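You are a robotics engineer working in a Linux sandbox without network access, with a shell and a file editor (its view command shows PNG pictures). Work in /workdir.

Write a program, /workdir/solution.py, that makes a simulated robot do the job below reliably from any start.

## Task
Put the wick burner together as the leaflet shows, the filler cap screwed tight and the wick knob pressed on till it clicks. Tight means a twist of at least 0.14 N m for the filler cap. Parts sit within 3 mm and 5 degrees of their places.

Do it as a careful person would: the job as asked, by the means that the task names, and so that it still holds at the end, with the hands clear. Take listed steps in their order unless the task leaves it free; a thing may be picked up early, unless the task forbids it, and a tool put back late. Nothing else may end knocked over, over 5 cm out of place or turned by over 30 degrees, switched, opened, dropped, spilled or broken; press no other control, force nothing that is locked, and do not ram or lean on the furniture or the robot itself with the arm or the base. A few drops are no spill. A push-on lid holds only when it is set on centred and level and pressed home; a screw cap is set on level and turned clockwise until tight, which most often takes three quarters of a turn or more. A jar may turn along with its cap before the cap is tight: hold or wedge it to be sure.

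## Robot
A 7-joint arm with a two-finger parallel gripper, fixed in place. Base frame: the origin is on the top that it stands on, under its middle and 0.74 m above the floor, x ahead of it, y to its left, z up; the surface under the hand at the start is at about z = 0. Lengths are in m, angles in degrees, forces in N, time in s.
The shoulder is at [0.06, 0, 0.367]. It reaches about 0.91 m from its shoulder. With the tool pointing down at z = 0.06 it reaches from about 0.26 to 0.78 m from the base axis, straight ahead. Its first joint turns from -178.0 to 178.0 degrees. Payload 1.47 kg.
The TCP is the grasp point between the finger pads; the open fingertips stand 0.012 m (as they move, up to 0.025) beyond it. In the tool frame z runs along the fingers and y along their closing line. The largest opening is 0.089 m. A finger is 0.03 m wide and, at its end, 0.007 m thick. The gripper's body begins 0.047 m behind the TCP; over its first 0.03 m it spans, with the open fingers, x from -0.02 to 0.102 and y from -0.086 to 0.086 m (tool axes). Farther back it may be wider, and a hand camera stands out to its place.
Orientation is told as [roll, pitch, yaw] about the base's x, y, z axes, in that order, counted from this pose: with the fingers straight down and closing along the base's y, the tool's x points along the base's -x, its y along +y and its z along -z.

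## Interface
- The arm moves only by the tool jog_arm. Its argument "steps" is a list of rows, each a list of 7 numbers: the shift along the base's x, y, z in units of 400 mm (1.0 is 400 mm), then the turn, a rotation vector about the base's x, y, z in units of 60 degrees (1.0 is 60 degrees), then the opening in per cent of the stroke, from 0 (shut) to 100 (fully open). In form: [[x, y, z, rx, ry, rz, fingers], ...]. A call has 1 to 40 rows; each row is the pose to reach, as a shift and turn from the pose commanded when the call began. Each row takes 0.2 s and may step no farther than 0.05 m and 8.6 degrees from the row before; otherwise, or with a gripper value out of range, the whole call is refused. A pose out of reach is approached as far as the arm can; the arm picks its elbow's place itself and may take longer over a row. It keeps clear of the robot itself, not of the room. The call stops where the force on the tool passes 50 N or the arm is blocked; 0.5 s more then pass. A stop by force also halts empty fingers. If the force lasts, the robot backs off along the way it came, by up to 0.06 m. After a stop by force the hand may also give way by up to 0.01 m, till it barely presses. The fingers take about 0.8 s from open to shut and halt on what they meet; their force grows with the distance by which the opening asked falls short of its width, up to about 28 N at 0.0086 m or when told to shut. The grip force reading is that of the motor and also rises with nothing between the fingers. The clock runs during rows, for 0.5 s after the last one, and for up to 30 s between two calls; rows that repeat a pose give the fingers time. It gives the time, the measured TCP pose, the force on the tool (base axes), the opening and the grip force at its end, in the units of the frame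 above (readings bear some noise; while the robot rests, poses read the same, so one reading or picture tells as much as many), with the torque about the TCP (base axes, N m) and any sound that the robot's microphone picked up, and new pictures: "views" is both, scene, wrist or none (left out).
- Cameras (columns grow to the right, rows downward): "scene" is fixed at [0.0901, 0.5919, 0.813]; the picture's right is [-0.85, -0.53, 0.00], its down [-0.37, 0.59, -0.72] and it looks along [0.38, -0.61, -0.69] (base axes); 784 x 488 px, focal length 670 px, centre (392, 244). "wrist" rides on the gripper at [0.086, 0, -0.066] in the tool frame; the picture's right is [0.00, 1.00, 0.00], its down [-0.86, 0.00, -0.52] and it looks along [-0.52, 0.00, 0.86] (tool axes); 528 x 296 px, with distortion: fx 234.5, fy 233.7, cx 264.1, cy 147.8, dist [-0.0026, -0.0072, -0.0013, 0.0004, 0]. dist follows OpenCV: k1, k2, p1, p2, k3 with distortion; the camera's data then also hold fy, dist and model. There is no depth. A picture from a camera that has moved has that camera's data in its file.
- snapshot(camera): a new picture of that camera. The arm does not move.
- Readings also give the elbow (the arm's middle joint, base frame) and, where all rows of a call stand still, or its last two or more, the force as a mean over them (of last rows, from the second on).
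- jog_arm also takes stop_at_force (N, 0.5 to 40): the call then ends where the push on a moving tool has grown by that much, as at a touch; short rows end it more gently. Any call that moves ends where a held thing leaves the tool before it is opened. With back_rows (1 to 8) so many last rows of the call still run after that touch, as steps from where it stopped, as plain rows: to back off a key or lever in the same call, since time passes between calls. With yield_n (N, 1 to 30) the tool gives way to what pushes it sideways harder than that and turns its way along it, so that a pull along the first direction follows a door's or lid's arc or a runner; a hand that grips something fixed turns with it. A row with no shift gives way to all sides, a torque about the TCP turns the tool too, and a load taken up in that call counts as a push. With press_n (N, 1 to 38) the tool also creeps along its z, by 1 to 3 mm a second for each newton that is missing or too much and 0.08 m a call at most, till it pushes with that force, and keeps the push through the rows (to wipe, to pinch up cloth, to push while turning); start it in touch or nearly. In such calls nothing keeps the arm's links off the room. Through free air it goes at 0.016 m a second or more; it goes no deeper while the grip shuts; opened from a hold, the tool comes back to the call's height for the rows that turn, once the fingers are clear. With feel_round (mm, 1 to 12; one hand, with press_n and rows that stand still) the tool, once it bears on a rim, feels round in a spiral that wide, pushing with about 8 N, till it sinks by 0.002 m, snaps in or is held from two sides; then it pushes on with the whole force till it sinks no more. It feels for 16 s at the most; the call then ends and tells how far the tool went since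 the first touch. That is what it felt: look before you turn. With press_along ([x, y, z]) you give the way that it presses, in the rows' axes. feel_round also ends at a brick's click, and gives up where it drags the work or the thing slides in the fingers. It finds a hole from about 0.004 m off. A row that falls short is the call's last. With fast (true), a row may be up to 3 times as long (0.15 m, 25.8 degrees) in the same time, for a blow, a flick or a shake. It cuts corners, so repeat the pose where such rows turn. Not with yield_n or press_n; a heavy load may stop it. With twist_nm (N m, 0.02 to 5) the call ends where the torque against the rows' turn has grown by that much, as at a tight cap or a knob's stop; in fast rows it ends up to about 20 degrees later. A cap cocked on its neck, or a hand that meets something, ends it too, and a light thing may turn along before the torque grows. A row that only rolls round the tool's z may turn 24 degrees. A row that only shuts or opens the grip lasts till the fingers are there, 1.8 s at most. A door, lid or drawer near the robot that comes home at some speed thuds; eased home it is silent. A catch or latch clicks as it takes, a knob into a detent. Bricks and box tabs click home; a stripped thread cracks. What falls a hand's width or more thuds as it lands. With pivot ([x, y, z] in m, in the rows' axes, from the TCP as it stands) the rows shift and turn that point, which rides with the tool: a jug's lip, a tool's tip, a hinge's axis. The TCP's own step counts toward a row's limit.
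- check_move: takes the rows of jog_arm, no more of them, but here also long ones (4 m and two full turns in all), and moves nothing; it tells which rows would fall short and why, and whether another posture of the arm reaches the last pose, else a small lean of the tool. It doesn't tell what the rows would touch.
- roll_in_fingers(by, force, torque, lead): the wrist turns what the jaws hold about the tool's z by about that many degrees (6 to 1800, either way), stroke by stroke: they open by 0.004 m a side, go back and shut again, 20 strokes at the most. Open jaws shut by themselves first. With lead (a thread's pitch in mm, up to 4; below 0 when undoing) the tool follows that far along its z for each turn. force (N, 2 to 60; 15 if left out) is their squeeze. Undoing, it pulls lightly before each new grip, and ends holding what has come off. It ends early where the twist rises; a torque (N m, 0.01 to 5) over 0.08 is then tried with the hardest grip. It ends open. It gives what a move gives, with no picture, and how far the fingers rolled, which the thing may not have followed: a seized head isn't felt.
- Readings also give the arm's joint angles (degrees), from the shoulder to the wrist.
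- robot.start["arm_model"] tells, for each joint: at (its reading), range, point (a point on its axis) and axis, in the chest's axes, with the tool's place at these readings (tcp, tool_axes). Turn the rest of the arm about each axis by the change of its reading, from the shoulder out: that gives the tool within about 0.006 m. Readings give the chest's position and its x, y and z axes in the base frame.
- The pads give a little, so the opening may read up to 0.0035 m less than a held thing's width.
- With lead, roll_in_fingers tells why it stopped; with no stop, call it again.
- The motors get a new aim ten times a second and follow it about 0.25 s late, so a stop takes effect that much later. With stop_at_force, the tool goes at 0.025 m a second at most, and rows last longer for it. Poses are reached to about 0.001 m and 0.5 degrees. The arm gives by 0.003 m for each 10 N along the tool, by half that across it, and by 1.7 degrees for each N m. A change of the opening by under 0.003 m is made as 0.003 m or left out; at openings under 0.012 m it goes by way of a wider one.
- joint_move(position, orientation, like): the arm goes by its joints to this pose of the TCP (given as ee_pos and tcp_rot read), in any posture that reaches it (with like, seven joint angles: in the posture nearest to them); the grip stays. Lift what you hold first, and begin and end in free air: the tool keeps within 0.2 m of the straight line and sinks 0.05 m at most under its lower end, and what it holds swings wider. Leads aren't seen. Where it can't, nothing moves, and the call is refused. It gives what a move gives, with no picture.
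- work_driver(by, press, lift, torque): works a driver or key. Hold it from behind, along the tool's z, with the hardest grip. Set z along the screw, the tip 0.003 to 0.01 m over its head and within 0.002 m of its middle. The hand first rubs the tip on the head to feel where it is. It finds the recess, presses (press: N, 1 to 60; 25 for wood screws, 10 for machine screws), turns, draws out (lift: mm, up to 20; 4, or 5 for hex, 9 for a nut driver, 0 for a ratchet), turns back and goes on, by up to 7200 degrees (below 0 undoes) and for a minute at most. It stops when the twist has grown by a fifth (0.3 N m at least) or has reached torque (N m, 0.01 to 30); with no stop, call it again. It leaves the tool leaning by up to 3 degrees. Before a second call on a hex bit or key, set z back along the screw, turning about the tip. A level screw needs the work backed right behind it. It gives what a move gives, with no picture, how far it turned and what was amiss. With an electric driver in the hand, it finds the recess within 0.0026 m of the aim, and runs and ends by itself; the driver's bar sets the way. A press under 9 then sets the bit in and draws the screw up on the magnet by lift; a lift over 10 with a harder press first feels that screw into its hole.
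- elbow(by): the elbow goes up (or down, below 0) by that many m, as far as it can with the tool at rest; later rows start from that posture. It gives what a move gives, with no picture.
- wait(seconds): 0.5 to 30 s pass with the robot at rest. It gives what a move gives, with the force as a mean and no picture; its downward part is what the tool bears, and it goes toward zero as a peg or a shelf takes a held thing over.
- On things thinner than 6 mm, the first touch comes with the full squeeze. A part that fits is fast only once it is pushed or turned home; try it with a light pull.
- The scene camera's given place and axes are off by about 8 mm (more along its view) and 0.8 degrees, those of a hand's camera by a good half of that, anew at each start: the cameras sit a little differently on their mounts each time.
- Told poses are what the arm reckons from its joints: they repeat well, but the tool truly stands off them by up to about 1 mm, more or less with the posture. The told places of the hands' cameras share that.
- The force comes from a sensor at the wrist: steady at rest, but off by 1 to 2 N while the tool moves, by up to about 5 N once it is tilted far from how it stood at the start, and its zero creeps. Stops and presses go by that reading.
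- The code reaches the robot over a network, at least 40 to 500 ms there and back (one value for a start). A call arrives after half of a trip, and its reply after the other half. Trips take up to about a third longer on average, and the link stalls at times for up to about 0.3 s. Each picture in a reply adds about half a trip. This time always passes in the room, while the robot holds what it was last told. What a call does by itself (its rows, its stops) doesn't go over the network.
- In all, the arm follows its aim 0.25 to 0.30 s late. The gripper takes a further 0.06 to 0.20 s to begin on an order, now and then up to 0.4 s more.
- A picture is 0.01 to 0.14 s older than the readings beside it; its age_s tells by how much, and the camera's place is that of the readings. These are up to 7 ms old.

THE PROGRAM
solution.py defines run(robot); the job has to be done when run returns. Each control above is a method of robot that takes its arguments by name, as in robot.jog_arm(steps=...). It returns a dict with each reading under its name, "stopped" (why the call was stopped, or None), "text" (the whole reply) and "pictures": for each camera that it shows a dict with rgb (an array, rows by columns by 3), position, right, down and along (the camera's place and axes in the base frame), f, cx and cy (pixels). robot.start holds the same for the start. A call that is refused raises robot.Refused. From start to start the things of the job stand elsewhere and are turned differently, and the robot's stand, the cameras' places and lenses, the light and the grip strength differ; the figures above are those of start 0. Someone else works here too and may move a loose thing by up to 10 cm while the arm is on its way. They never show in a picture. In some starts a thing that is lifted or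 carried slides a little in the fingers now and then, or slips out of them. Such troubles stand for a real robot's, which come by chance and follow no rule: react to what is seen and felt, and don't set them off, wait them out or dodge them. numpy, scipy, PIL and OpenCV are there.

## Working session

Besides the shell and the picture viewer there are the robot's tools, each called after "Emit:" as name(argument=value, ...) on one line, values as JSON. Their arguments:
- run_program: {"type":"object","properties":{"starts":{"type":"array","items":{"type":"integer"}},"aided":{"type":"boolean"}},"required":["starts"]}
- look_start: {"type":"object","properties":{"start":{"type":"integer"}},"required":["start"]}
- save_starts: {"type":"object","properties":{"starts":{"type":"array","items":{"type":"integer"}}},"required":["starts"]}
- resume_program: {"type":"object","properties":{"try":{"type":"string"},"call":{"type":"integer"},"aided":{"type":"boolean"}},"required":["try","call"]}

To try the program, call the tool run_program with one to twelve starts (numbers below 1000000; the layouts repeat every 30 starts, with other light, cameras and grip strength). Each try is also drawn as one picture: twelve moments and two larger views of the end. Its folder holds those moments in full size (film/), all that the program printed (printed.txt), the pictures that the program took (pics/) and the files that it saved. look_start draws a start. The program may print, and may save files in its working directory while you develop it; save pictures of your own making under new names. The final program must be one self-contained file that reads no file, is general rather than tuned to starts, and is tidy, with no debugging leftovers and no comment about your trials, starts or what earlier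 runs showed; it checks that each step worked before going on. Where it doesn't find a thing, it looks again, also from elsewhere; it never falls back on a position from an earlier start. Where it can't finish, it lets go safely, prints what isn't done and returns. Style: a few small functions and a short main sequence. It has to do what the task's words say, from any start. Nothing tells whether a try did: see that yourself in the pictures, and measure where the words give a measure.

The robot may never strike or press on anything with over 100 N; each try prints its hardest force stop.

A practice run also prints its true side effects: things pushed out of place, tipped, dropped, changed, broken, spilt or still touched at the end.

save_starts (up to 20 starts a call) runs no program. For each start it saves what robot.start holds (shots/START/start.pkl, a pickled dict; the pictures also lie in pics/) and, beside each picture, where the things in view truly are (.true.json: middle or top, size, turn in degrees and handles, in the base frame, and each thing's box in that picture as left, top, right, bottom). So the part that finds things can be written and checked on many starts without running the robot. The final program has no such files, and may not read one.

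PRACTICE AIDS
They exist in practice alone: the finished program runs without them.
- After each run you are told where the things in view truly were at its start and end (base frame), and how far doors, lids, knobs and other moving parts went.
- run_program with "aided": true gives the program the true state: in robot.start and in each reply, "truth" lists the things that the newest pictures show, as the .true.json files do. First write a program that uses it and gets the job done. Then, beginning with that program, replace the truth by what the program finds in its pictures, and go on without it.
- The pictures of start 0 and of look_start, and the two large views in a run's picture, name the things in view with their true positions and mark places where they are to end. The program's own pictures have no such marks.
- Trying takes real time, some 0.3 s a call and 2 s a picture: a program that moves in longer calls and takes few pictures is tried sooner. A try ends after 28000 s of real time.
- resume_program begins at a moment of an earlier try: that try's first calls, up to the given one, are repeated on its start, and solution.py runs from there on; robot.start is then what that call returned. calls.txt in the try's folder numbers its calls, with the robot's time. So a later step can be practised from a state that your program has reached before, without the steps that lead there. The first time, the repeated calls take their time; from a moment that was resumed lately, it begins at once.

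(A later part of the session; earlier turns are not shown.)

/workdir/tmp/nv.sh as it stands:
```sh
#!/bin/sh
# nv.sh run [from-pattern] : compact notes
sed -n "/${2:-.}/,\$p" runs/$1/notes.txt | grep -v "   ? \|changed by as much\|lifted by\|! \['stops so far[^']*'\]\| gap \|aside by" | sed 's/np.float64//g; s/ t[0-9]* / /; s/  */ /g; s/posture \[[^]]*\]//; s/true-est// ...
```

Emit:
run_program(starts=[132,133,134,135,136,137,138,139,140,141,142,143], aided=true)

```text
start 132: the program ran to its end; ended at 1048 s after 554 calls; force stops 0; side effects: none; picture: runs/031_start132/film.png
truly, at the start (base frame, m): stove tank middle [0.532, -0.161, 0.086], turned 136.0 degrees; stove wick middle [0.436, -0.017, 0.025], turned 132.0 degrees; stove wick middle [0.412, 0.01, 0.025], turned 132.0 degrees; stove wick middle [0.388, 0.036, 0.025], turned 132.0 degrees; stove wick middle [0.409, -0.041, 0.025], turned 132.0 degrees; stove wick middle [0.385, -0.015, 0.025], turned 132.0 degrees; stove wick middle [0.361, 0.012, 0.025], turned 132.0 degrees; narrow burner sleeve middle [0.673, -0.255, 0.036], turned 130.0 degrees; flame spreader middle [0.754, -0.196, 0.012], turned 116.0 degrees; wide burner sleeve middle [0.575, -0.373, 0.039], turned 130.0 degrees; wind shield middle [0.275, -0.104, 0.049], turned 128.0 degrees; pan support middle [0.656, -0.566, 0.013], turned 120.0 degrees; filler cap middle [0.681, -0.343, 0.009], turned 117.0 degrees; wick knob middle [0.498, 0.077, 0.011], turned 140.0 degrees; wick holder middle [0.398, -0.002, 0.011], turned 132.0 degrees
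truly, at the end (base frame, m): stove tank middle [0.532, -0.161, 0.086], turned 135.0 degrees; stove wick middle [0.564, -0.152, 0.081], turned 118.0 degrees; stove wick middle [0.5, -0.169, 0.081], turned 18.0 degrees; stove wick middle [0.508, -0.137, 0.081], turned 38.0 degrees; stove wick middle [0.54, -0.129, 0.081], turned 88.0 degrees; narrow burner sleeve middle [0.532, -0.161, 0.094], turned 111.0 degrees; flame spreader middle [0.532, -0.161, 0.135], turned 116.0 degrees; wide burner sleeve middle [0.531, -0.161, 0.097], turned 148.0 degrees; wind shield middle [0.533, -0.161, 0.101], turned 129.0 degrees; pan support middle [0.528, -0.165, 0.173], turned 135.0 degrees; filler cap middle [0.448, -0.139, 0.062], turned 126.0 degrees; wick knob middle [0.592, -0.1, 0.069], turned 170.0 degrees; wick holder middle [0.398, -0.002, 0.011], turned 132.0 degrees

start 133: the program ran to its end; ended at 1032 s after 558 calls; force stops 0; side effects: none; picture: runs/031_start133/film.png
truly, at the start (base frame, m): stove tank middle [0.456, 0.26, 0.086], turned 179.0 degrees; stove wick middle [0.273, 0.35, 0.025], turned 169.0 degrees; stove wick middle [0.237, 0.357, 0.025], turned 169.0 degrees; stove wick middle [0.202, 0.364, 0.025], turned 169.0 degrees; stove wick middle [0.265, 0.314, 0.025], turned 169.0 degrees; stove wick middle [0.23, 0.321, 0.025], turned 169.0 degrees; stove wick middle [0.195, 0.328, 0.025], turned 169.0 degrees; narrow burner sleeve middle [0.573, 0.433, 0.036], turned -156.0 degrees; flame spreader middle [0.715, 0.399, 0.012], turned 148.0 degrees; wide burner sleeve middle [0.648, 0.25, 0.039], turned -173.0 degrees; wind shield middle [0.243, 0.166, 0.049], turned -167.0 degrees; pan support middle [0.732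, 0.088, 0.013], turned -170.0 degrees; filler cap middle [0.738, 0.273, 0.009], turned 168.0 degrees; wick knob middle [0.233, 0.443, 0.011], turned 162.0 degrees; wick holder middle [0.234, 0.339, 0.011], turned 169.0 degrees; leaflet middle [0.394, -0.066, 0.133], turned 178.0 degrees
truly, at the end (base frame, m): stove tank middle [0.456, 0.26, 0.086], turned 180.0 degrees; stove wick middle [0.473, 0.288, 0.081], turned 150.0 degrees; stove wick middle [0.49, 0.259, 0.081], turned -152.0 degrees; stove wick middle [0.424, 0.259, 0.081], turned 76.0 degrees; stove wick middle [0.44, 0.288, 0.081], turned 120.0 degrees; narrow burner sleeve middle [0.456, 0.259, 0.094], turned -134.0 degrees; flame spreader middle [0.456, 0.258, 0.135], turned -62.0 degrees; wide burner sleeve middle [0.456, 0.259, 0.097], turned -162.0 degrees; wind shield middle [0.455, 0.259, 0.101], turned -165.0 degrees; pan support middle [0.457, 0.254, 0.173], turned 180.0 degrees; filler cap middle [0.382, 0.217, 0.062], turned -36.0 degrees; wick knob middle [0.457, 0.346, 0.069], turned 173.0 degrees; wick holder middle [0.234, 0.338, 0.011], turned 169.0 degrees; leaflet middle [0.394, -0.066, 0.133], turned 178.0 degrees

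start 134: the program ran to its end; ended at 991 s after 570 calls; force stops 0; side effects: none; picture: runs/031_start134/film.png
truly, at the start (base frame, m): stove tank middle [0.503, -0.087, 0.086], turned 177.0 degrees; stove wick middle [0.341, 0.103, 0.025], turned 176.0 degrees; stove wick middle [0.305, 0.106, 0.025], turned 176.0 degrees; stove wick middle [0.269, 0.108, 0.025], turned 176.0 degrees; stove wick middle [0.339, 0.067, 0.025], turned 176.0 degrees; stove wick middle [0.303, 0.07, 0.025], turned 176.0 degrees; stove wick middle [0.267, 0.072, 0.025], turned 176.0 degrees; narrow burner sleeve middle [0.696, 0.002, 0.036], turned 166.0 degrees; flame spreader middle [0.669, 0.098, 0.012], turned -179.0 degrees; wide burner sleeve middle [0.685, -0.113, 0.039], turned 179.0 degrees; wind shield middle [0.25, -0.122, 0.049], turned 164.0 degrees; pan support middle [0.859, -0.194, 0.013], turned 155.0 degrees; filler cap middle [0.775, 0.064, 0.009], turned 166.0 degrees; wick knob middle [0.26, -0.006, 0.011], turned -156.0 degrees; leaflet middle [0.475, -0.366, 0.133], turned 171.0 degrees
truly, at the end (base frame, m): stove tank middle [0.502, -0.088, 0.086], turned 177.0 degrees; stove wick middle [0.488, -0.059, 0.081], turned 152.0 degrees; stove wick middle [0.517, -0.117, 0.081], turned -178.0 degrees; stove wick middle [0.535, -0.089, 0.081], turned 12.0 degrees; stove wick middle [0.52, -0.06, 0.081], turned 12.0 degrees; narrow burner sleeve middle [0.502, -0.088, 0.094], turned 132.0 degrees; flame spreader middle [0.502, -0.088, 0.135], turned 160.0 degrees; wide burner sleeve middle [0.502, -0.088, 0.097], turned 158.0 degrees; wind shield middle [0.502, -0.088, 0.101], turned 173.0 degrees; pan support middle [0.503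, -0.094, 0.173], turned 177.0 degrees; wick knob middle [0.507, -0.002, 0.069], turned 164.0 degrees; wick holder middle [0.304, 0.088, 0.011], turned 176.0 degrees; leaflet middle [0.475, -0.366, 0.133], turned 171.0 degrees

start 135: the program ran to its end; ended at 2185 s after 982 calls; force stops 2, the hardest at 50 N; side effects: none; picture: runs/031_start135/film.png
truly, at the start (base frame, m): stove tank middle [0.516, -0.029, 0.086], turned -179.0 degrees; stove wick middle [0.318, 0.085, 0.025], turned -179.0 degrees; stove wick middle [0.282, 0.084, 0.025], turned -179.0 degrees; stove wick middle [0.246, 0.083, 0.025], turned -179.0 degrees; stove wick middle [0.318, 0.049, 0.025], turned -179.0 degrees; stove wick middle [0.282, 0.048, 0.025], turned -179.0 degrees; stove wick middle [0.246, 0.047, 0.025], turned -179.0 degrees; narrow burner sleeve middle [0.665, -0.025, 0.036], turned -179.0 degrees; flame spreader middle [0.709, 0.087, 0.012], turned -169.0 degrees; wide burner sleeve middle [0.691, -0.132, 0.039], turned 179.0 degrees; wind shield middle [0.256, -0.156, 0.049], turned 163.0 degrees; pan support middle [0.853, -0.18, 0.013], turned -169.0 degrees; filler cap middle [0.828, 0.066, 0.009], turned 172.0 degrees; wick knob middle [0.157, 0.028, 0.011], turned -160.0 degrees; leaflet middle [0.466, -0.382, 0.133], turned -176.0 degrees
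truly, at the end (base frame, m): stove tank middle [0.548, 0.051, 0.086], turned -176.0 degrees; stove wick middle [0.563, 0.081, 0.081], turned 28.0 degrees; stove wick middle [0.582, 0.054, 0.081], turned 16.0 degrees; stove wick middle [0.516, 0.049, 0.081], turned 154.0 degrees; stove wick middle [0.53, 0.078, 0.081], turned -156.0 degrees; narrow burner sleeve middle [0.549, 0.051, 0.094], turned -147.0 degrees; flame spreader middle [0.549, 0.051, 0.135], turned 179.0 degrees; wide burner sleeve middle [0.549, 0.052, 0.097], turned -157.0 degrees; wind shield middle [0.549, 0.05, 0.101], turned -174.0 degrees; pan support middle [0.549, 0.045, 0.173], turned -176.0 degrees; filler cap middle [0.477, 0.003, 0.062], turned -127.0 degrees; wick knob middle [0.542, 0.137, 0.069], turned -48.0 degrees; wick holder middle [0.282, 0.066, 0.011], turned -179.0 degrees
filler cap: stopped in row 1: the force on the tool passed its limit at 50 N (the readings are from after the stop); the commanded pose is now the measured one
filler cap: it does not get tight
filler cap: it does not get tight
pan support: it is out of reach

start 136: the program ran to its end; ended at 1719 s after 915 calls; force stops 0; side effects: none; picture: runs/031_start136/film.png
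truly, at the start (base frame, m): stove tank middle [0.501, -0.061, 0.086], turned 177.0 degrees; stove wick middle [0.346, 0.043, 0.025], turned 157.0 degrees; stove wick middle [0.313, 0.057, 0.025], turned 157.0 degrees; stove wick middle [0.28, 0.071, 0.025], turned 157.0 degrees; stove wick middle [0.332, 0.01, 0.025], turned 157.0 degrees; stove wick middle [0.299, 0.024, 0.025], turned 157.0 degrees; stove wick middle [0.266, 0.038, 0.025], turned 157.0 degrees; narrow burner sleeve middle [0.661, 0.01, 0.036], turned -172.0 degrees; flame spreader middle [0.755, 0.087, 0.012], turned -159.0 degrees; wide burner sleeve middle [0.684, -0.09, 0.039], turned 176.0 degrees; wind shield middle [0.267, -0.186, 0.049], turned 172.0 degrees; pan support middle [0.751, -0.258, 0.013], turned 169.0 degrees; filler cap middle [0.889, -0.027, 0.009], turned 171.0 degrees; wick knob middle [0.272, -0.069, 0.011], turned -158.0 degrees; wick holder middle [0.306, 0.041, 0.011], turned 157.0 degrees; leaflet middle [0.395, -0.408, 0.133], turned 180.0 degrees
truly, at the end (base frame, m): stove tank middle [0.511, -0.008, 0.086], turned 178.0 degrees; stove wick middle [0.493, -0.035, 0.081], turned -166.0 degrees; stove wick middle [0.526, -0.037, 0.081], turned -176.0 degrees; stove wick middle [0.543, -0.009, 0.081], turned 15.0 degrees; stove wick middle [0.529, 0.02, 0.081], turned -76.0 degrees; narrow burner sleeve middle [0.511, -0.009, 0.094], turned 169.0 degrees; flame spreader middle [0.511, -0.009, 0.135], turned -170.0 degrees; wide burner sleeve middle [0.511, -0.007, 0.097], turned 159.0 degrees; wind shield middle [0.511, -0.007, 0.101], turned -61.0 degrees; pan support middle [0.511, -0.015, 0.173], turned 178.0 degrees; filler cap middle [0.435, -0.048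, 0.062], turned -66.0 degrees; wick knob middle [0.514, 0.078, 0.069], turned 162.0 degrees; wick holder middle [0.306, 0.041, 0.011], turned 157.0 degrees
filler cap: the filler cap has slipped away
filler cap: the filler cap has slipped away
filler cap: the filler cap has slipped away

start 137: the program ran to its end; ended at 480 s after 275 calls; force stops 0; side effects: none; picture: runs/031_start137/film.png
truly, at the start (base frame, m): stove tank middle [0.494, -0.041, 0.086], turned 177.0 degrees; stove wick middle [0.336, 0.069, 0.025], turned -175.0 degrees; stove wick middle [0.3, 0.066, 0.025], turned -175.0 degrees; stove wick middle [0.264, 0.063, 0.025], turned -175.0 degrees; stove wick middle [0.339, 0.033, 0.025], turned -175.0 degrees; stove wick middle [0.303, 0.03, 0.025], turned -175.0 degrees; stove wick middle [0.267, 0.027, 0.025], turned -175.0 degrees; narrow burner sleeve middle [0.668, -0.024, 0.036], turned 168.0 degrees; flame spreader middle [0.722, 0.081, 0.012], turned 174.0 degrees; wide burner sleeve middle [0.67, -0.126, 0.039], turned -177.0 degrees; wind shield middle [0.265, -0.136, 0.049], turned 158.0 degrees; pan support middle [0.88, -0.158, 0.013], turned -149.0 degrees; filler cap middle [0.792, 0.033, 0.009], turned 153.0 degrees; wick knob middle [0.149, -0.036, 0.011], turned -177.0 degrees; wick holder middle [0.301, 0.048, 0.011], turned -175.0 degrees; leaflet middle [0.438, -0.402, 0.133], turned -171.0 degrees
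truly, at the end (base frame, m): stove tank middle [0.494, -0.041, 0.086], turned 177.0 degrees; stove wick middle [0.336, 0.069, 0.025], turned -175.0 degrees; stove wick middle [0.53, -0.186, 0.007], turned -119.0 degrees; stove wick middle [0.509, -0.071, 0.081], turned -180.0 degrees; stove wick middle [0.476, -0.069, 0.081], turned 121.0 degrees; stove wick middle [0.461, -0.04, 0.081], turned 151.0 degrees; stove wick middle [0.48, -0.012, 0.081], turned 151.0 degrees; narrow burner sleeve middle [0.668, -0.024, 0.036], turned 168.0 degrees; flame spreader middle [0.722, 0.081, 0.012], turned 174.0 degrees; wide burner sleeve middle [0.67, -0.126, 0.039], turned -177.0 degrees; wind shield middle [0.265, -0.136, 0.049], turned 158.0 degrees; pan support middle [0.88, -0.158, 0.013], turned -149.0 degrees; filler cap middle [0.792, 0.033, 0.009], turned 153.0 degrees; wick knob middle [0.149, -0.036, 0.011], turned -177.0 degrees; wick holder middle [0.301, 0.048, 0.011], turned -175.0 degrees
wick 5: the wick 5 has slipped away
wick 5: it is not where it was
wick 5: it is not where it was
wick 5: it is not where it was
wick 5: it is not where it was
wick 5: it is not where it was
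wick 5: it is not where it was
wick 5: it is not where it was
Not done: wick 5, wick 6, filler cap, wick knob, narrow sleeve, wide sleeve, flame spreader, wind shield, pan support (the wick 5 could not be fitted)

start 138: the program ran to its end; ended at 1149 s after 672 calls; force stops 0; side effects: none; picture: runs/031_start138/film.png
truly, at the start (base frame, m): stove tank middle [0.503, -0.095, 0.086], turned -180.0 degrees; stove wick middle [0.318, 0.054, 0.025], turned -165.0 degrees; stove wick middle [0.284, 0.045, 0.025], turned -165.0 degrees; stove wick middle [0.249, 0.036, 0.025], turned -165.0 degrees; stove wick middle [0.328, 0.019, 0.025], turned -165.0 degrees; stove wick middle [0.293, 0.01, 0.025], turned -165.0 degrees; stove wick middle [0.258, 0.001, 0.025], turned -165.0 degrees; narrow burner sleeve middle [0.677, 0.016, 0.036], turned 167.0 degrees; flame spreader middle [0.792, -0.065, 0.012], turned -162.0 degrees; wide burner sleeve middle [0.681, -0.081, 0.039], turned 178.0 degrees; wind shield middle [0.282, -0.117, 0.049], turned -177.0 degrees; pan support middle [0.786, -0.257, 0.013], turned -172.0 degrees; filler cap middle [0.828, 0.009, 0.009], turned -146.0 degrees; wick knob middle [0.173, -0.11, 0.011], turned 147.0 degrees; wick holder middle [0.288, 0.027, 0.011], turned -165.0 degrees
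truly, at the end (base frame, m): stove tank middle [0.503, -0.095, 0.086], turned -179.0 degrees; stove wick middle [0.519, -0.067, 0.081], turned 25.0 degrees; stove wick middle [0.536, -0.095, 0.081], turned 38.0 degrees; stove wick middle [0.52, -0.124, 0.081], turned -164.0 degrees; stove wick middle [0.487, -0.067, 0.081], turned -164.0 degrees; narrow burner sleeve middle [0.504, -0.096, 0.094], turned 76.0 degrees; flame spreader middle [0.504, -0.096, 0.135], turned -172.0 degrees; wide burner sleeve middle [0.503, -0.096, 0.097], turned 158.0 degrees; wind shield middle [0.504, -0.095, 0.101], turned -146.0 degrees; pan support middle [0.503, -0.101, 0.173], turned -180.0 degrees; wick knob middle [0.502, -0.009, 0.069], turned 55.0 degrees; wick holder middle [0.29, 0.03, 0.011], turned -166.0 degrees
wick 1: the fingers do not get round it
wick 1: the fingers do not get round it

start 139: the program ran to its end; ended at 1128 s after 619 calls; force stops 0; side effects: none; picture: runs/031_start139/film.png
truly, at the start (base frame, m): stove tank middle [0.501, -0.05, 0.086], turned -174.0 degrees; stove wick middle [0.335, 0.004, 0.025], turned 163.0 degrees; stove wick middle [0.301, 0.015, 0.025], turned 163.0 degrees; stove wick middle [0.266, 0.025, 0.025], turned 163.0 degrees; stove wick middle [0.325, -0.03, 0.025], turned 163.0 degrees; stove wick middle [0.291, -0.02, 0.025], turned 163.0 degrees; stove wick middle [0.256, -0.01, 0.025], turned 163.0 degrees; narrow burner sleeve middle [0.681, 0.038, 0.036], turned -176.0 degrees; flame spreader middle [0.763, 0.046, 0.012], turned 159.0 degrees; wide burner sleeve middle [0.707, -0.097, 0.039], turned -174.0 degrees; wind shield middle [0.277, -0.164, 0.049], turned -179.0 degrees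; pan support middle [0.81, -0.248, 0.013], turned -179.0 degrees; filler cap middle [0.87, -0.106, 0.009], turned -174.0 degrees; wick knob middle [0.186, 0.034, 0.011], turned -171.0 degrees; leaflet middle [0.412, -0.387, 0.133], turned 174.0 degrees; wick holder middle [0.296, -0.003, 0.011], turned 163.0 degrees
truly, at the end (base frame, m): stove tank middle [0.5, -0.05, 0.086], turned -174.0 degrees; stove wick middle [0.481, -0.023, 0.081], turned 90.0 degrees; stove wick middle [0.519, -0.076, 0.081], turned -151.0 degrees; stove wick middle [0.532, -0.047, 0.081], turned 39.0 degrees; stove wick middle [0.513, -0.02, 0.081], turned 19.0 degrees; narrow burner sleeve middle [0.499, -0.049, 0.094], turned -177.0 degrees; flame spreader middle [0.5, -0.049, 0.135], turned 148.0 degrees; wide burner sleeve middle [0.499, -0.049, 0.097], turned 177.0 degrees; wind shield middle [0.499, -0.051, 0.101], turned 120.0 degrees; pan support middle [0.5, -0.056, 0.173], turned -175.0 degrees; wick knob middle [0.491, 0.036, 0.069], turned 148.0 degrees; wick holder middle [0.296, -0.003, 0.011], turned 163.0 degrees

start 140: the program ran to its end; ended at 1049 s after 615 calls; force stops 0; side effects: none; picture: runs/031_start140/film.png
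truly, at the start (base frame, m): stove tank middle [0.502, -0.063, 0.086], turned -175.0 degrees; stove wick middle [0.332, 0.03, 0.025], turned 160.0 degrees; stove wick middle [0.298, 0.043, 0.025], turned 160.0 degrees; stove wick middle [0.264, 0.055, 0.025], turned 160.0 degrees; stove wick middle [0.32, -0.004, 0.025], turned 160.0 degrees; stove wick middle [0.286, 0.009, 0.025], turned 160.0 degrees; stove wick middle [0.252, 0.021, 0.025], turned 160.0 degrees; narrow burner sleeve middle [0.67, 0.073, 0.036], turned -178.0 degrees; flame spreader middle [0.765, 0.078, 0.012], turned -158.0 degrees; wide burner sleeve middle [0.696, -0.131, 0.039], turned 162.0 degrees; wind shield middle [0.291, -0.12, 0.049], turned 168.0 degrees; pan support middle [0.877, -0.164, 0.013], turned 159.0 degrees; filler cap middle [0.85, 0.019, 0.009], turned 161.0 degrees; wick knob middle [0.159, 0.021, 0.011], turned 157.0 degrees; wick holder middle [0.292, 0.026, 0.011], turned 160.0 degrees
truly, at the end (base frame, m): stove tank middle [0.503, -0.063, 0.086], turned -175.0 degrees; stove wick middle [0.484, -0.036, 0.081], turned 161.0 degrees; stove wick middle [0.47, -0.066, 0.081], turned 135.0 degrees; stove wick middle [0.489, -0.093, 0.081], turned -105.0 degrees; stove wick middle [0.522, -0.09, 0.081], turned 165.0 degrees; stove wick middle [0.536, -0.061, 0.081], turned 18.0 degrees; stove wick middle [0.517, -0.033, 0.081], turned 25.0 degrees; narrow burner sleeve middle [0.587, -0.339, 0.024], turned -152.0 degrees; flame spreader middle [0.765, 0.078, 0.012], turned -158.0 degrees; wide burner sleeve middle [0.809, -0.297, 0.039], turned -42.0 degrees; wind shield middle [0.291, -0.12, 0.049], turned 168.0 degrees; pan support middle [0.877, -0.164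, 0.013], turned 159.0 degrees; filler cap middle [0.432, -0.113, 0.062], turned -140.0 degrees; wick knob middle [0.495, 0.022, 0.069], turned 29.0 degrees; leaflet middle [0.317, -0.338, 0.133], turned -175.0 degrees; wick holder middle [0.292, 0.026, 0.011], turned 160.0 degrees
narrow sleeve: the narrow sleeve has slipped away
narrow sleeve: the wide sleeve has slipped away
narrow sleeve: the grip missed
narrow sleeve: it is out of reach
narrow sleeve: it is out of reach
narrow sleeve: it is out of reach
narrow sleeve: it is out of reach
narrow sleeve: it is out of reach
Not done: narrow sleeve, wide sleeve, flame spreader, wind shield, pan support (the narrow sleeve could not be fitted)

start 141: the program ran to its end; ended at 584 s after 314 calls; force stops 0; side effects: none; picture: runs/031_start141/film.png
truly, at the start (base frame, m): stove tank middle [0.513, -0.089, 0.086], turned -178.0 degrees; stove wick middle [0.371, 0.114, 0.025], turned 180.0 degrees; stove wick middle [0.335, 0.114, 0.025], turned 180.0 degrees; stove wick middle [0.299, 0.115, 0.025], turned 180.0 degrees; stove wick middle [0.37, 0.078, 0.025], turned 180.0 degrees; stove wick middle [0.334, 0.078, 0.025], turned 180.0 degrees; stove wick middle [0.298, 0.079, 0.025], turned 180.0 degrees; narrow burner sleeve middle [0.573, 0.088, 0.036], turned -161.0 degrees; flame spreader middle [0.77, 0.053, 0.012], turned -156.0 degrees; wide burner sleeve middle [0.691, -0.109, 0.039], turned -168.0 degrees; wind shield middle [0.269, -0.103, 0.049], turned 180.0 degrees; pan support middle [0.865, -0.204, 0.013], turned 169.0 degrees; filler cap middle [0.869, 0.02, 0.009], turned -149.0 degrees; wick holder middle [0.334, 0.096, 0.011], turned 180.0 degrees
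truly, at the end (base frame, m): stove tank middle [0.458, -0.12, 0.086], turned -178.0 degrees; stove wick middle [0.441, -0.092, 0.081], turned 171.0 degrees; stove wick middle [0.425, -0.121, 0.081], turned 148.0 degrees; stove wick middle [0.443, -0.149, 0.081], turned 62.0 degrees; stove wick middle [0.475, -0.148, 0.081], turned -169.0 degrees; stove wick middle [0.491, -0.119, 0.081], turned 89.0 degrees; stove wick middle [0.521, 0.012, 0.007], turned 87.0 degrees; narrow burner sleeve middle [0.573, 0.088, 0.036], turned -161.0 degrees; flame spreader middle [0.77, 0.053, 0.012], turned -156.0 degrees; wide burner sleeve middle [0.691, -0.109, 0.039], turned -168.0 degrees; wind shield middle [0.269, -0.103, 0.049], turned 180.0 degrees; pan support middle [0.865, -0.204, 0.013], turned 169.0 degrees; filler cap middle [0.869, 0.02, 0.009], turned -149.0 degrees; wick knob middle [0.202, 0.007, 0.011], turned 161.0 degrees; wick holder middle [0.335, 0.097, 0.011], turned 180.0 degrees
wick 6: the wick 6 has slipped away
wick 6: it is not where it was
wick 6: it is not where it was
wick 6: it is not where it was
wick 6: it is not where it was
wick 6: it is not where it was
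wick 6: it is not where it was
wick 6: it is not where it was
Not done: wick 6, filler cap, wick knob, narrow sleeve, wide sleeve, flame spreader, wind shield, pan support (the wick 6 could not be fitted)

start 142: the program ran to its end; ended at 1940 s after 992 calls; force stops 0; side effects: none; picture: runs/031_start142/film.png
truly, at the start (base frame, m): stove tank middle [0.375, 0.323, 0.086], turned -135.0 degrees; stove wick middle [0.179, 0.264, 0.025], turned -101.0 degrees; stove wick middle [0.172, 0.228, 0.025], turned -101.0 degrees; stove wick middle [0.165, 0.193, 0.025], turned -101.0 degrees; stove wick middle [0.214, 0.257, 0.025], turned -101.0 degrees; stove wick middle [0.207, 0.222, 0.025], turned -101.0 degrees; stove wick middle [0.2, 0.186, 0.025], turned -101.0 degrees; narrow burner sleeve middle [0.496, 0.457, 0.036], turned -156.0 degrees; flame spreader middle [0.607, 0.41, 0.012], turned -148.0 degrees; wide burner sleeve middle [0.582, 0.276, 0.039], turned -140.0 degrees; wind shield middle [0.282, 0.093, 0.049], turned -150.0 degrees; pan support middle [0.762, 0.446, 0.013], turned -141.0 degrees; filler cap middle [0.477, 0.573, 0.009], turned -156.0 degrees; wick knob middle [0.173, 0.024, 0.011], turned -174.0 degrees; wick holder middle [0.189, 0.225, 0.011], turned -101.0 degrees
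truly, at the end (base frame, m): stove tank middle [0.375, 0.323, 0.086], turned -135.0 degrees; stove wick middle [0.367, 0.354, 0.081], turned 85.0 degrees; stove wick middle [0.399, 0.345, 0.081], turned 99.0 degrees; stove wick middle [0.408, 0.314, 0.081], turned -86.0 degrees; stove wick middle [0.384, 0.29, 0.081], turned -176.0 degrees; narrow burner sleeve middle [0.376, 0.323, 0.094], turned -151.0 degrees; flame spreader middle [0.376, 0.323, 0.135], turned -139.0 degrees; wide burner sleeve middle [0.376, 0.323, 0.097], turned -149.0 degrees; wind shield middle [0.375, 0.322, 0.101], turned -132.0 degrees; pan support middle [0.564, 0.465, 0.013], turned 169.0 degrees; filler cap middle [0.353, 0.239, 0.062], turned -2.0 degrees; wick knob middle [0.314, 0.383, 0.069], turned -144.0 degrees; wick holder middle [0.189, 0.225, 0.011], turned -101.0 degrees; leaflet middle [0.544, -0.054, 0.133], turned -138.0 degrees
filler cap: the filler cap has slipped away
pan support: the pan support has slipped away
pan support: it is not where it was
pan support: it is not where it was
pan support: it is not where it was
pan support: it is not where it was
pan support: it is not where it was
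pan support: it is not where it was
pan support: it is not where it was
Not done: pan support (the pan support could not be fitted)

start 143: the program ran to its end; ended at 1155 s after 624 calls; force stops 0; side effects: none; picture: runs/031_start143/film.png
truly, at the start (base frame, m): stove tank middle [0.506, -0.071, 0.086], turned -177.0 degrees; stove wick middle [0.35, 0.009, 0.025], turned 174.0 degrees; stove wick middle [0.314, 0.013, 0.025], turned 174.0 degrees; stove wick middle [0.279, 0.017, 0.025], turned 174.0 degrees; stove wick middle [0.346, -0.027, 0.025], turned 174.0 degrees; stove wick middle [0.31, -0.023, 0.025], turned 174.0 degrees; stove wick middle [0.275, -0.019, 0.025], turned 174.0 degrees; narrow burner sleeve middle [0.659, 0.006, 0.036], turned 177.0 degrees; flame spreader middle [0.76, 0.011, 0.012], turned 166.0 degrees; wide burner sleeve middle [0.689, -0.106, 0.039], turned -180.0 degrees; wind shield middle [0.303, -0.153, 0.049], turned -169.0 degrees; pan support middle [0.847, -0.204, 0.013], turned -166.0 degrees; filler cap middle [0.785, 0.092, 0.009], turned -149.0 degrees; wick knob middle [0.17, 0.028, 0.011], turned -171.0 degrees; leaflet middle [0.358, -0.384, 0.133], turned -178.0 degrees; wick holder middle [0.312, -0.005, 0.011], turned 174.0 degrees
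truly, at the end (base frame, m): stove tank middle [0.506, -0.071, 0.086], turned -177.0 degrees; stove wick middle [0.487, -0.043, 0.081], turned 170.0 degrees; stove wick middle [0.472, -0.073, 0.081], turned 168.0 degrees; stove wick middle [0.524, -0.099, 0.081], turned -134.0 degrees; stove wick middle [0.539, -0.07, 0.081], turned 18.0 degrees; stove wick middle [0.521, -0.042, 0.081], turned 27.0 degrees; narrow burner sleeve middle [0.507, -0.072, 0.094], turned 180.0 degrees; flame spreader middle [0.507, -0.072, 0.135], turned 156.0 degrees; wide burner sleeve middle [0.505, -0.072, 0.097], turned 179.0 degrees; wind shield middle [0.506, -0.072, 0.101], turned -59.0 degrees; pan support middle [0.505, -0.075, 0.182], turned -179.0 degrees; wick knob middle [0.501, 0.015, 0.069], turned -11.0 degrees; wick holder middle [0.312, -0.005, 0.011], turned 174.0 degrees
narrow sleeve: it does not meet its seat
```

```bash
cd /workdir; tmp/nv.sh 031_start143 "===== pan support" 170; echo; tmp/nv.sh 031_start143 "===== narrow" 170 | head -24; echo; tmp/nv.sh 031_start142 "===== pan support" 150 | head -24
```

```text
#578 ===== pan support
#582 chose #0 of 6 twist 146 lean -15 room 20.0  [ -18. 34. 16. 85. -22. 51. -135.]
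#583 pan support above 0.63 [ 0.846 -0.199 0. ]  [ 0.8 -5.3 0. ] tilt 0 yaw -166.0 [ 0. 0. 104.3] 
#586 chose #0 of 5 twist 33 lean 16 room 16.0  [-19. 75. 3. 44. 7. 48. -37.]
#589 drawn [-0.1301 0.036 -0.0035] [0.9, -0.8, -0.3]
#594 chose #0 of 22 twist -78 lean 0 room 20.0  [-12. 53. -21. 45. 16. 84. 72.]
#595 pan support above 0.44 [ 0.716 -0.175 0. ]  [ 5.1 -10.6 0. ] tilt 0 yaw -175.0 [ 0. 0. 99.3] 
#598 chose #0 of 15 twist 19 lean 0 room 18.4  [ -9. 52. -2. 77. 2. 52. -20.]
#599 pan support look 0.41 drawback 0 [ 0.72 -0.18 0. ]  [ 1.2 -6.3 0. ] tilt 0 yaw -175.0 [ 0. 0. 100.3] 
#608 chose #0 of 10 twist -11 lean 0 room 20.0  [-15. 6. -14. 112. 2. 63. 10.]
#609 tank above 0.48 [ 0.505 -0.072 0. ]  [0.7 0.6 0. ] tilt 0 yaw -177.0 [ 0. 0. 93.5] 
#611 chose #0 of 3 twist 5 lean -0 room 18.3  [ -1. -3. -0. 126. 0. 57. -5.]
#612 pan support hover by grip [ 0.505 -0.071 0.264]  [ 1.1 -7.1 -2.1] tilt 1 yaw 179.0 [ 0.2 0.1 93.5] 
#612 refit [0.3304] [0.1786]
#612 pan support hover by sight [ 0.506 -0.072 0.264]  [-0.2 -6.3 -1.8] tilt 1 yaw 179.0 [ 0.2 -0.6 92.3] 
#612 tank sighted 0.57 [ 0.506 -0.071 0. ]  [-0.1 0.4 0. ] tilt 0 yaw -177.0 [ 0. 0. 93.6] 
#614 pan support close by grip [ 0.506 -0.071 0.193]  [ 0.2 -6.7 -0.5] tilt 0 yaw -180.0 [-0.1 0.1 93.7] 
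#617 foot above seat 12.3 [0.3, -0.8, -2.3]
#618 ! ['the tool went since the first touch: [-0.0045, 0.0029, -0.0074]', 'stopped in row 3: it sank and bears again, or is held from two sides; the commanded pose is no
#618 after feeling 7.9
#622 tank sighted 0.48 [ 0.506 -0.072 0. ]  [0.2 0.6 0. ] tilt 0 yaw -177.0 [ 0. 0. 93.7] 
#622 pan support done 0.14 off 2.8 [ 0.504 -0.069 0.16 ]  [ 0.9 -5.7 -2. ] tilt 5 yaw -179.0 [ 0. 0. 94.5] 
#624 cpu 86

#423 ===== narrow sleeve
#426 chose #0 of 24 twist -8 lean 0 room 20.0  [ 0. 48. -2. 52. 1. 80. 8.]
#427 narrow sleeve above 0.56 [0.659 0.006 0. ]  [0.4 0.4 0. ] tilt 0 yaw 177.0 [ 0. 0. 93.6] 
#429 chose #0 of 175 twist 3 lean 0 room 18.6  [ 0. 36. 0. 96. -0. 48. -3.]
#430 narrow sleeve look 0.59 drawback 0 [0.659 0.006 0. ]  [ 0. -0.2 0. ] tilt 0 yaw 177.0 [ 0. 0. 93.6] 
#439 chose #0 of 10 twist -11 lean 0 room 20.0  [-15. 8. -14. 102. 2. 71. 9.]
#440 tank above 0.64 [ 0.505 -0.072 0. ]  [0.6 0.5 0. ] tilt 0 yaw -177.0 [ 0. 0. 93.7] 
#442 chose #0 of 31 twist -17 lean 0 room 10.9  [ -5. 2. -4. 128. 1. 50. 17.]
#443 narrow sleeve hover by grip [ 0.505 -0.071 0.173]  [-0.3 -0.5 -0.5] tilt 0 yaw 147.0 [ 0.3 -0.2 63.5] 
#443 tank sighted 0.59 [ 0.506 -0.072 0. ]  [0.1 0.8 0. ] tilt 0 yaw -177.0 [ 0. 0. 93.5] 
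#445 narrow sleeve close by grip [ 0.506 -0.072 0.115]  [-0.4 -0.4 0.1] tilt 0 yaw 147.0 [-0.2 -0.3 63.5] 
#448 foot above seat 21.8 [-0.3, -0.1, 0.1]
#449 ! ['the tool went since the first touch: [0.0024, -0.0031, -0.0092]']
#449 after feeling 12.5
#450 narrow sleeve seated by grip [ 0.51 -0.075 0.071]  [-1.1 0.1 -0.5] tilt 8 yaw 139.0 [-0.5 -0.8 63.1] 
#450 TROUBLE narrow sleeve it does not meet its seat
#451 narrow sleeve trouble [0.659 0.006 0. ]  [-150. -81.2 70. ] tilt 8 yaw 139.0 [ 0. 0. 93.6] 
#455 chose #0 of 466 twist -1 lean 0 room 20.0  [-26. 69. -9. 36. 9. 74. -2.]
#455 aside at [ 0.6888 -0.3507 0. 0. 0. 60. ]
#459 foot above seat 0.0 [0.2, -0.5, -0.1]
#465 chose #0 of 12 twist 104 lean 0 room 20.0  [ -23. 56. 0. 37. -0. 87. -104.]
#466 narrow sleeve above 0.57 [ 0.685 -0.348 0. ]  [0.4 1.1 0. ] tilt 0 yaw 138.0 [ 0. 0. 60.] 
#468 chose #0 of 124 twist 49 lean 0 room 20.0  [-26. 67. -8. 42. 8. 72. -52.]
#469 narrow sleeve look 0.53 drawback 0 [ 0.685 -0.347 0. ]  [0.3 0.3 0. ] tilt 0 yaw 138.0 [ 0. 0. 60.] 

#847 ===== pan support
#851 chose #0 of 5 twist -124 lean -15 room 20.0  [ 25. 51. -8. 55. 20. 67. 118.]
#852 pan support above 0.65 [0.758 0.451 0. ]  [ 3.7 -4.8 0. ] tilt 0 yaw -141.0 [ 0. 0. 129.3] 
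#855 chose #0 of 4 twist 8 lean 24 room 16.0  [26. 66. 8. 68. -7. 24. -5.]
#857 drawn [-0.0248 -0.0141 0.0006] [-0.2, -0.3, -0.2]
#862 chose #0 of 6 twist 118 lean -15 room 20.0  [ 34. 48. 21. 61. -32. 69. -107.]
#863 pan support above 0.64 [0.739 0.437 0. ]  [ 3.2 -3.7 0. ] tilt 0 yaw -141.0 [ 0. 0. 129.1] 
#866 chose #0 of 8 twist 2 lean 24 room 18.2  [33. 61. 6. 69. -8. 27. 2.]
#867 pan support look 0.55 drawback 0 [0.737 0.437 0. ]  [ 4.6 -4.1 0. ] tilt 0 yaw -141.0 [ 0. 0. 129.] 
#875 ! ['stopped in row 7: the held thing left the tool; the commanded pose is now the measured one']
#875 TROUBLE pan support the pan support has slipped away
#876 pan support trouble [0.737 0.437 0. ]  [-123.4 78.9 0. ] tilt 180 yaw 169.0 [ 0. 0. 129.] 
#881 chose #0 of 19 twist 128 lean 0 room 20.0  [ 25. 33. 17. 78. -10. 70. -123.]
#882 pan support above 0.13 [0.677 0.456 0. ]  [-62.7 60.4 0. ] tilt 180 yaw 169.0 [ 0. 0. 141.5] 
#886 chose #2 of 19 twist 128 lean 0 room 20.0  [ 25. 33. 17. 78. -10. 70. -123.]
#887 pan support above 0.09 [0.506 0.418 0. ]  [108. 98. 0.] tilt 180 yaw 169.0 [ 0. 0. 113.2] 
#899 pan support scan 0.34 [0.612 0.509 0. ]  [2.4 7.5 0. ] tilt 180 yaw 169.0 [ 0. 0. 138.3] 
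#902 chose #0 of 14 twist -143 lean 0 room 20.0  [ 52. 52. -29. 49. 23. 84. 134.]
#903 pan support above 0.41 [0.613 0.513 0. ]  [0.6 2.5 0. ] tilt 180 yaw 169.0 [ 0. 0. 138.7] 
#906 chose #0 of 5 twist 6 lean 0 room 16.0  [44. 72. -4. 46. 5. 62. -8.]
#908 drawn [-0.0626 -0.058 0.0003] [0.4, 0.1, 0.2]
#913 chose #0 of 20 twist -80 lean 0 room 20.0  [ 47. 49. -23. 52. 17. 81. 73.]
#914 pan support above 0.36 [0.557 0.46 0. ]  [6.8 5. 0. ] tilt 180 yaw 169.0 [ 0. 0. 138.6] 
#916 chose #0 of 20 twist -51 lean 0 room 18.4  [ 52. 47. -16. 87. 16. 48. 42.]
```

```bash
cd /workdir && tmp/nv.sh 031_start135 "===== filler" 150 | grep -v "twist [-0-9]* [-0-9.]*$" | head -64
```

```text
#239 ===== filler cap
#245 chose #0 of 10 twist 148 lean 0 room 20.0  [ 5. 59. 12. 33. -10. 89. -146.]
#246 filler cap above 0.76 [0.828 0.066 0. ]  [ 0.4 -0.1 0. ] tilt 0 yaw 172.0 [ 0. 0. 91.5] 
#249 chose #0 of 118 twist -4 lean 16 room 15.0  [ 11. 68. -11. 52. 12. 45. -1.]
#250 filler cap look 0.73 drawback 0 [0.829 0.066 0. ]  [-1. -0.3 0. ] tilt 0 yaw 172.0 [ 0. 0. 91.5] 
#259 chose #0 of 10 twist -12 lean 0 room 20.0  [ 9. 13. -22. 102. 5. 66. 9.]
#260 tank above 0.58 [0.546 0.053 0. ]  [-2.1 0.6 0. ] tilt 0 yaw -178.0 [ 0. 0. 91.7] 
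#263 chose #0 of 16 twist -154 lean 16 room 7.4  [ 17. 12. -12. 125. -6. 57. 156.]
#264 filler cap hover by grip [0.473 0.009 0.157]  [1.4 0.5 0.4] tilt 0 yaw 22.0 [ 0.2 -0. -58.6] 
#264 tank sighted 0.50 [0.546 0.053 0. ]  [-1.6 0.6 0. ] tilt 0 yaw -178.0 [ 0. 0. 91.6] 
#266 filler cap close by grip [0.472 0.008 0.115]  [ 0.9 0.9 -0.1] tilt 1 yaw 22.0 [ -0.3 0.3 -58.1] 
#269 foot above seat 4.7 [-0.1, -0.6, -0.3]
#270 ! ['the tool went since the first touch: [0.0024, -0.0039, -0.0041]']
#270 after feeling -1.8
#274 tank sighted 0.48 [0.547 0.051 0. ]  [-0.9 0.5 0. ] tilt 0 yaw -176.0 [ 0. 0. 93.5] 
#274 sector 60.0 -5.0
#395 ! ['stopped in row 1: the force on the tool passed its limit at 50 N (the readings are from after the stop); the commanded pose is now the measur
#395 TROUBLE filler cap stopped in row 1: the force on the tool passed its limit at 50 N (the readings are from after the stop); the commanded pose is
#396 filler cap trouble [0.472 0.008 0.059]  [ 2.7 -5.4 -7. ] tilt 1 yaw -13.0 [ 0. 0. 301.6] 
#400 chose #0 of 35 twist 0 lean 0 room 20.0  [-5. 22. 13. 94. -5. 65. 3.]
#401 tank above 0.41 [0.547 0.051 0. ]  [-1.3 -0.1 0. ] tilt 0 yaw -176.0 [ 0. 0. 93.6] 
#402 tank sighted 0.62 [0.547 0.051 0. ]  [-1.2 -0.1 0. ] tilt 0 yaw -176.0 [ 0. 0. 93.6] 
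#402 sector 60.00000000000001 -5.0
#528 TROUBLE filler cap it does not get tight
#529 filler cap trouble [0.472 0.008 0.059]  [ 3.7 -5.4 -7. ] tilt 0 yaw 165.0 [ 0. 0. 301.6] 
#533 chose #0 of 35 twist 52 lean 0 room 20.0  [ -6. 15. 22. 104. -6. 62. -48.]
#534 tank above 0.36 [0.547 0.051 0. ]  [-0.2 -0.1 0. ] tilt 0 yaw -176.0 [ 0. 0. 93.5] 
#535 tank sighted 0.64 [0.547 0.051 0. ]  [-0.3 -0.1 0. ] tilt 0 yaw -176.0 [ 0. 0. 93.5] 
#535 sector 59.99999999999999 -5.0
#647 ! ['stopped in row 3: the force on the tool passed its limit at 50 N (the readings are from after the stop); the commanded pose is now the measur
#673 TROUBLE filler cap it does not get tight
#674 filler cap trouble [0.472 0.008 0.059]  [ 4.7 -5.4 -2. ] tilt 0 yaw 6.0 [ 0. 0. 301.6] 
#679 chose #0 of 35 twist -52 lean 0 room 20.0  [-13. 14. 12. 104. -3. 62. 54.]
#680 tank above 0.57 [0.549 0.051 0. ]  [-1. -0.1 0. ] tilt 0 yaw -176.0 [ 0. 0. 93.9] 
#681 tank sighted 0.65 [0.549 0.051 0. ]  [-1. -0.1 0. ] tilt 0 yaw -176.0 [ 0. 0. 93.9] 
#681 sector 59.99999999999999 -5.0
#738 ! ['stopped in row 3: the torque grew by the amount asked; the commanded pose is now the measured one']
#740 tight after 845.0
#742 tank sighted 0.50 [0.549 0.05 0. ]  [-1.2 0.6 0. ] tilt 0 yaw -176.0 [ 0. 0. 93.9] 
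#742 filler cap done 0.78 off 1.1 [0.478 0.003 0.053]  [-1.2 -0.5 0. ] tilt 0 yaw -127.0 [ 0. 0. 93.9] 
#742 ===== wick knob
#746 chose #0 of 27 twist -3 lean -15 room 20.0  [ 7. -25. 2. 150. 2. 70. 2.]
#747 wick knob above 0.72 [0.159 0.028 0. ]  [-1.7 -0.3 0. ] tilt 0 yaw -160.0 [ 0. 0. 91.5] 
#749 chose #0 of 74 twist -2 lean -28 room 3.8  [ 9. -9. 5. 169. 2. 47. 0.]
#750 wick knob look 0.62 drawback 0 [0.159 0.028 0. ]  [-2.2 -0. 0. ] tilt 0 yaw -160.0 [ 0. 0. 91.5] 
#759 chose #0 of 182 twist -0 lean -28 room 20.0  [-13. 43. -10. 90. 6. 75. -4.]
#759 aside at [ 0.4826 -0.1547 0. 0. 0. 60. ]
#763 foot above seat -0.8 [0.9, -0.5, 0.3]
#769 chose #0 of 34 twist -3 lean 0 room 20.0  [-10. 14. -12. 105. 3. 62. 1.]
#770 wick knob above 0.68 [ 0.484 -0.155 0. ]  [-0.5 -0.9 0. ] tilt 0 yaw 169.0 [ 0. 0. 60.] 
#772 chose #0 of 661 twist -40 lean 0 room 18.4  [ -8. 20. -11. 133. 8. 27. 34.]
#773 wick knob look 0.55 drawback 0 [ 0.484 -0.156 0. ]  [-0.8 -0.3 0. ] tilt 0 yaw 169.0 [ 0. 0. 60.] 
#781 chose #0 of 10 twist 12 lean 0 room 20.0  [ -3. 26. -5. 83. 2. 71. -13.]
#782 tank above 0.62 [0.55 0.051 0. ]  [-1.6 -0.4 0. ] tilt 0 yaw -176.0 [ 0. 0. 94.] 
#784 chose #0 of 27 twist 68 lean -0 room 13.0  [ 5. 17. 11. 120. -5. 43. -65.]
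#785 wick knob hover by grip [0.543 0.137 0.161]  [-0. -0.8 -0.2] tilt 0 yaw -47.0 [ -0.2 0.2 -155.9] 
#785 tank sighted 0.51 [0.548 0.051 0. ]  [-0.3 0.1 0. ] tilt 0 yaw -176.0 [ 0. 0. 93.6] 
#787 wick knob close by grip [0.542 0.137 0.115]  [ 0.6 -0.7 0.6] tilt 0 yaw -48.0 [ 0.1 -0.5 -156.3] 
#790 foot above seat 0.1 [-0.2, 0.4, 1.1]
#794 tank sighted 0.50 [0.549 0.051 0. ]  [-0.5 0.1 0. ] tilt 0 yaw -176.0 [ 0. 0. 93.8] 
#797 chose #0 of 27 twist 4 lean 0 room 10.0  [ 8. 24. 8. 121. -5. 36. -0.]
#800 knob top 0.4
#810 ! ['heard: snap']
#810 pressed True [-9.9, -3.1, 24.5] -0.7586398650021448
```

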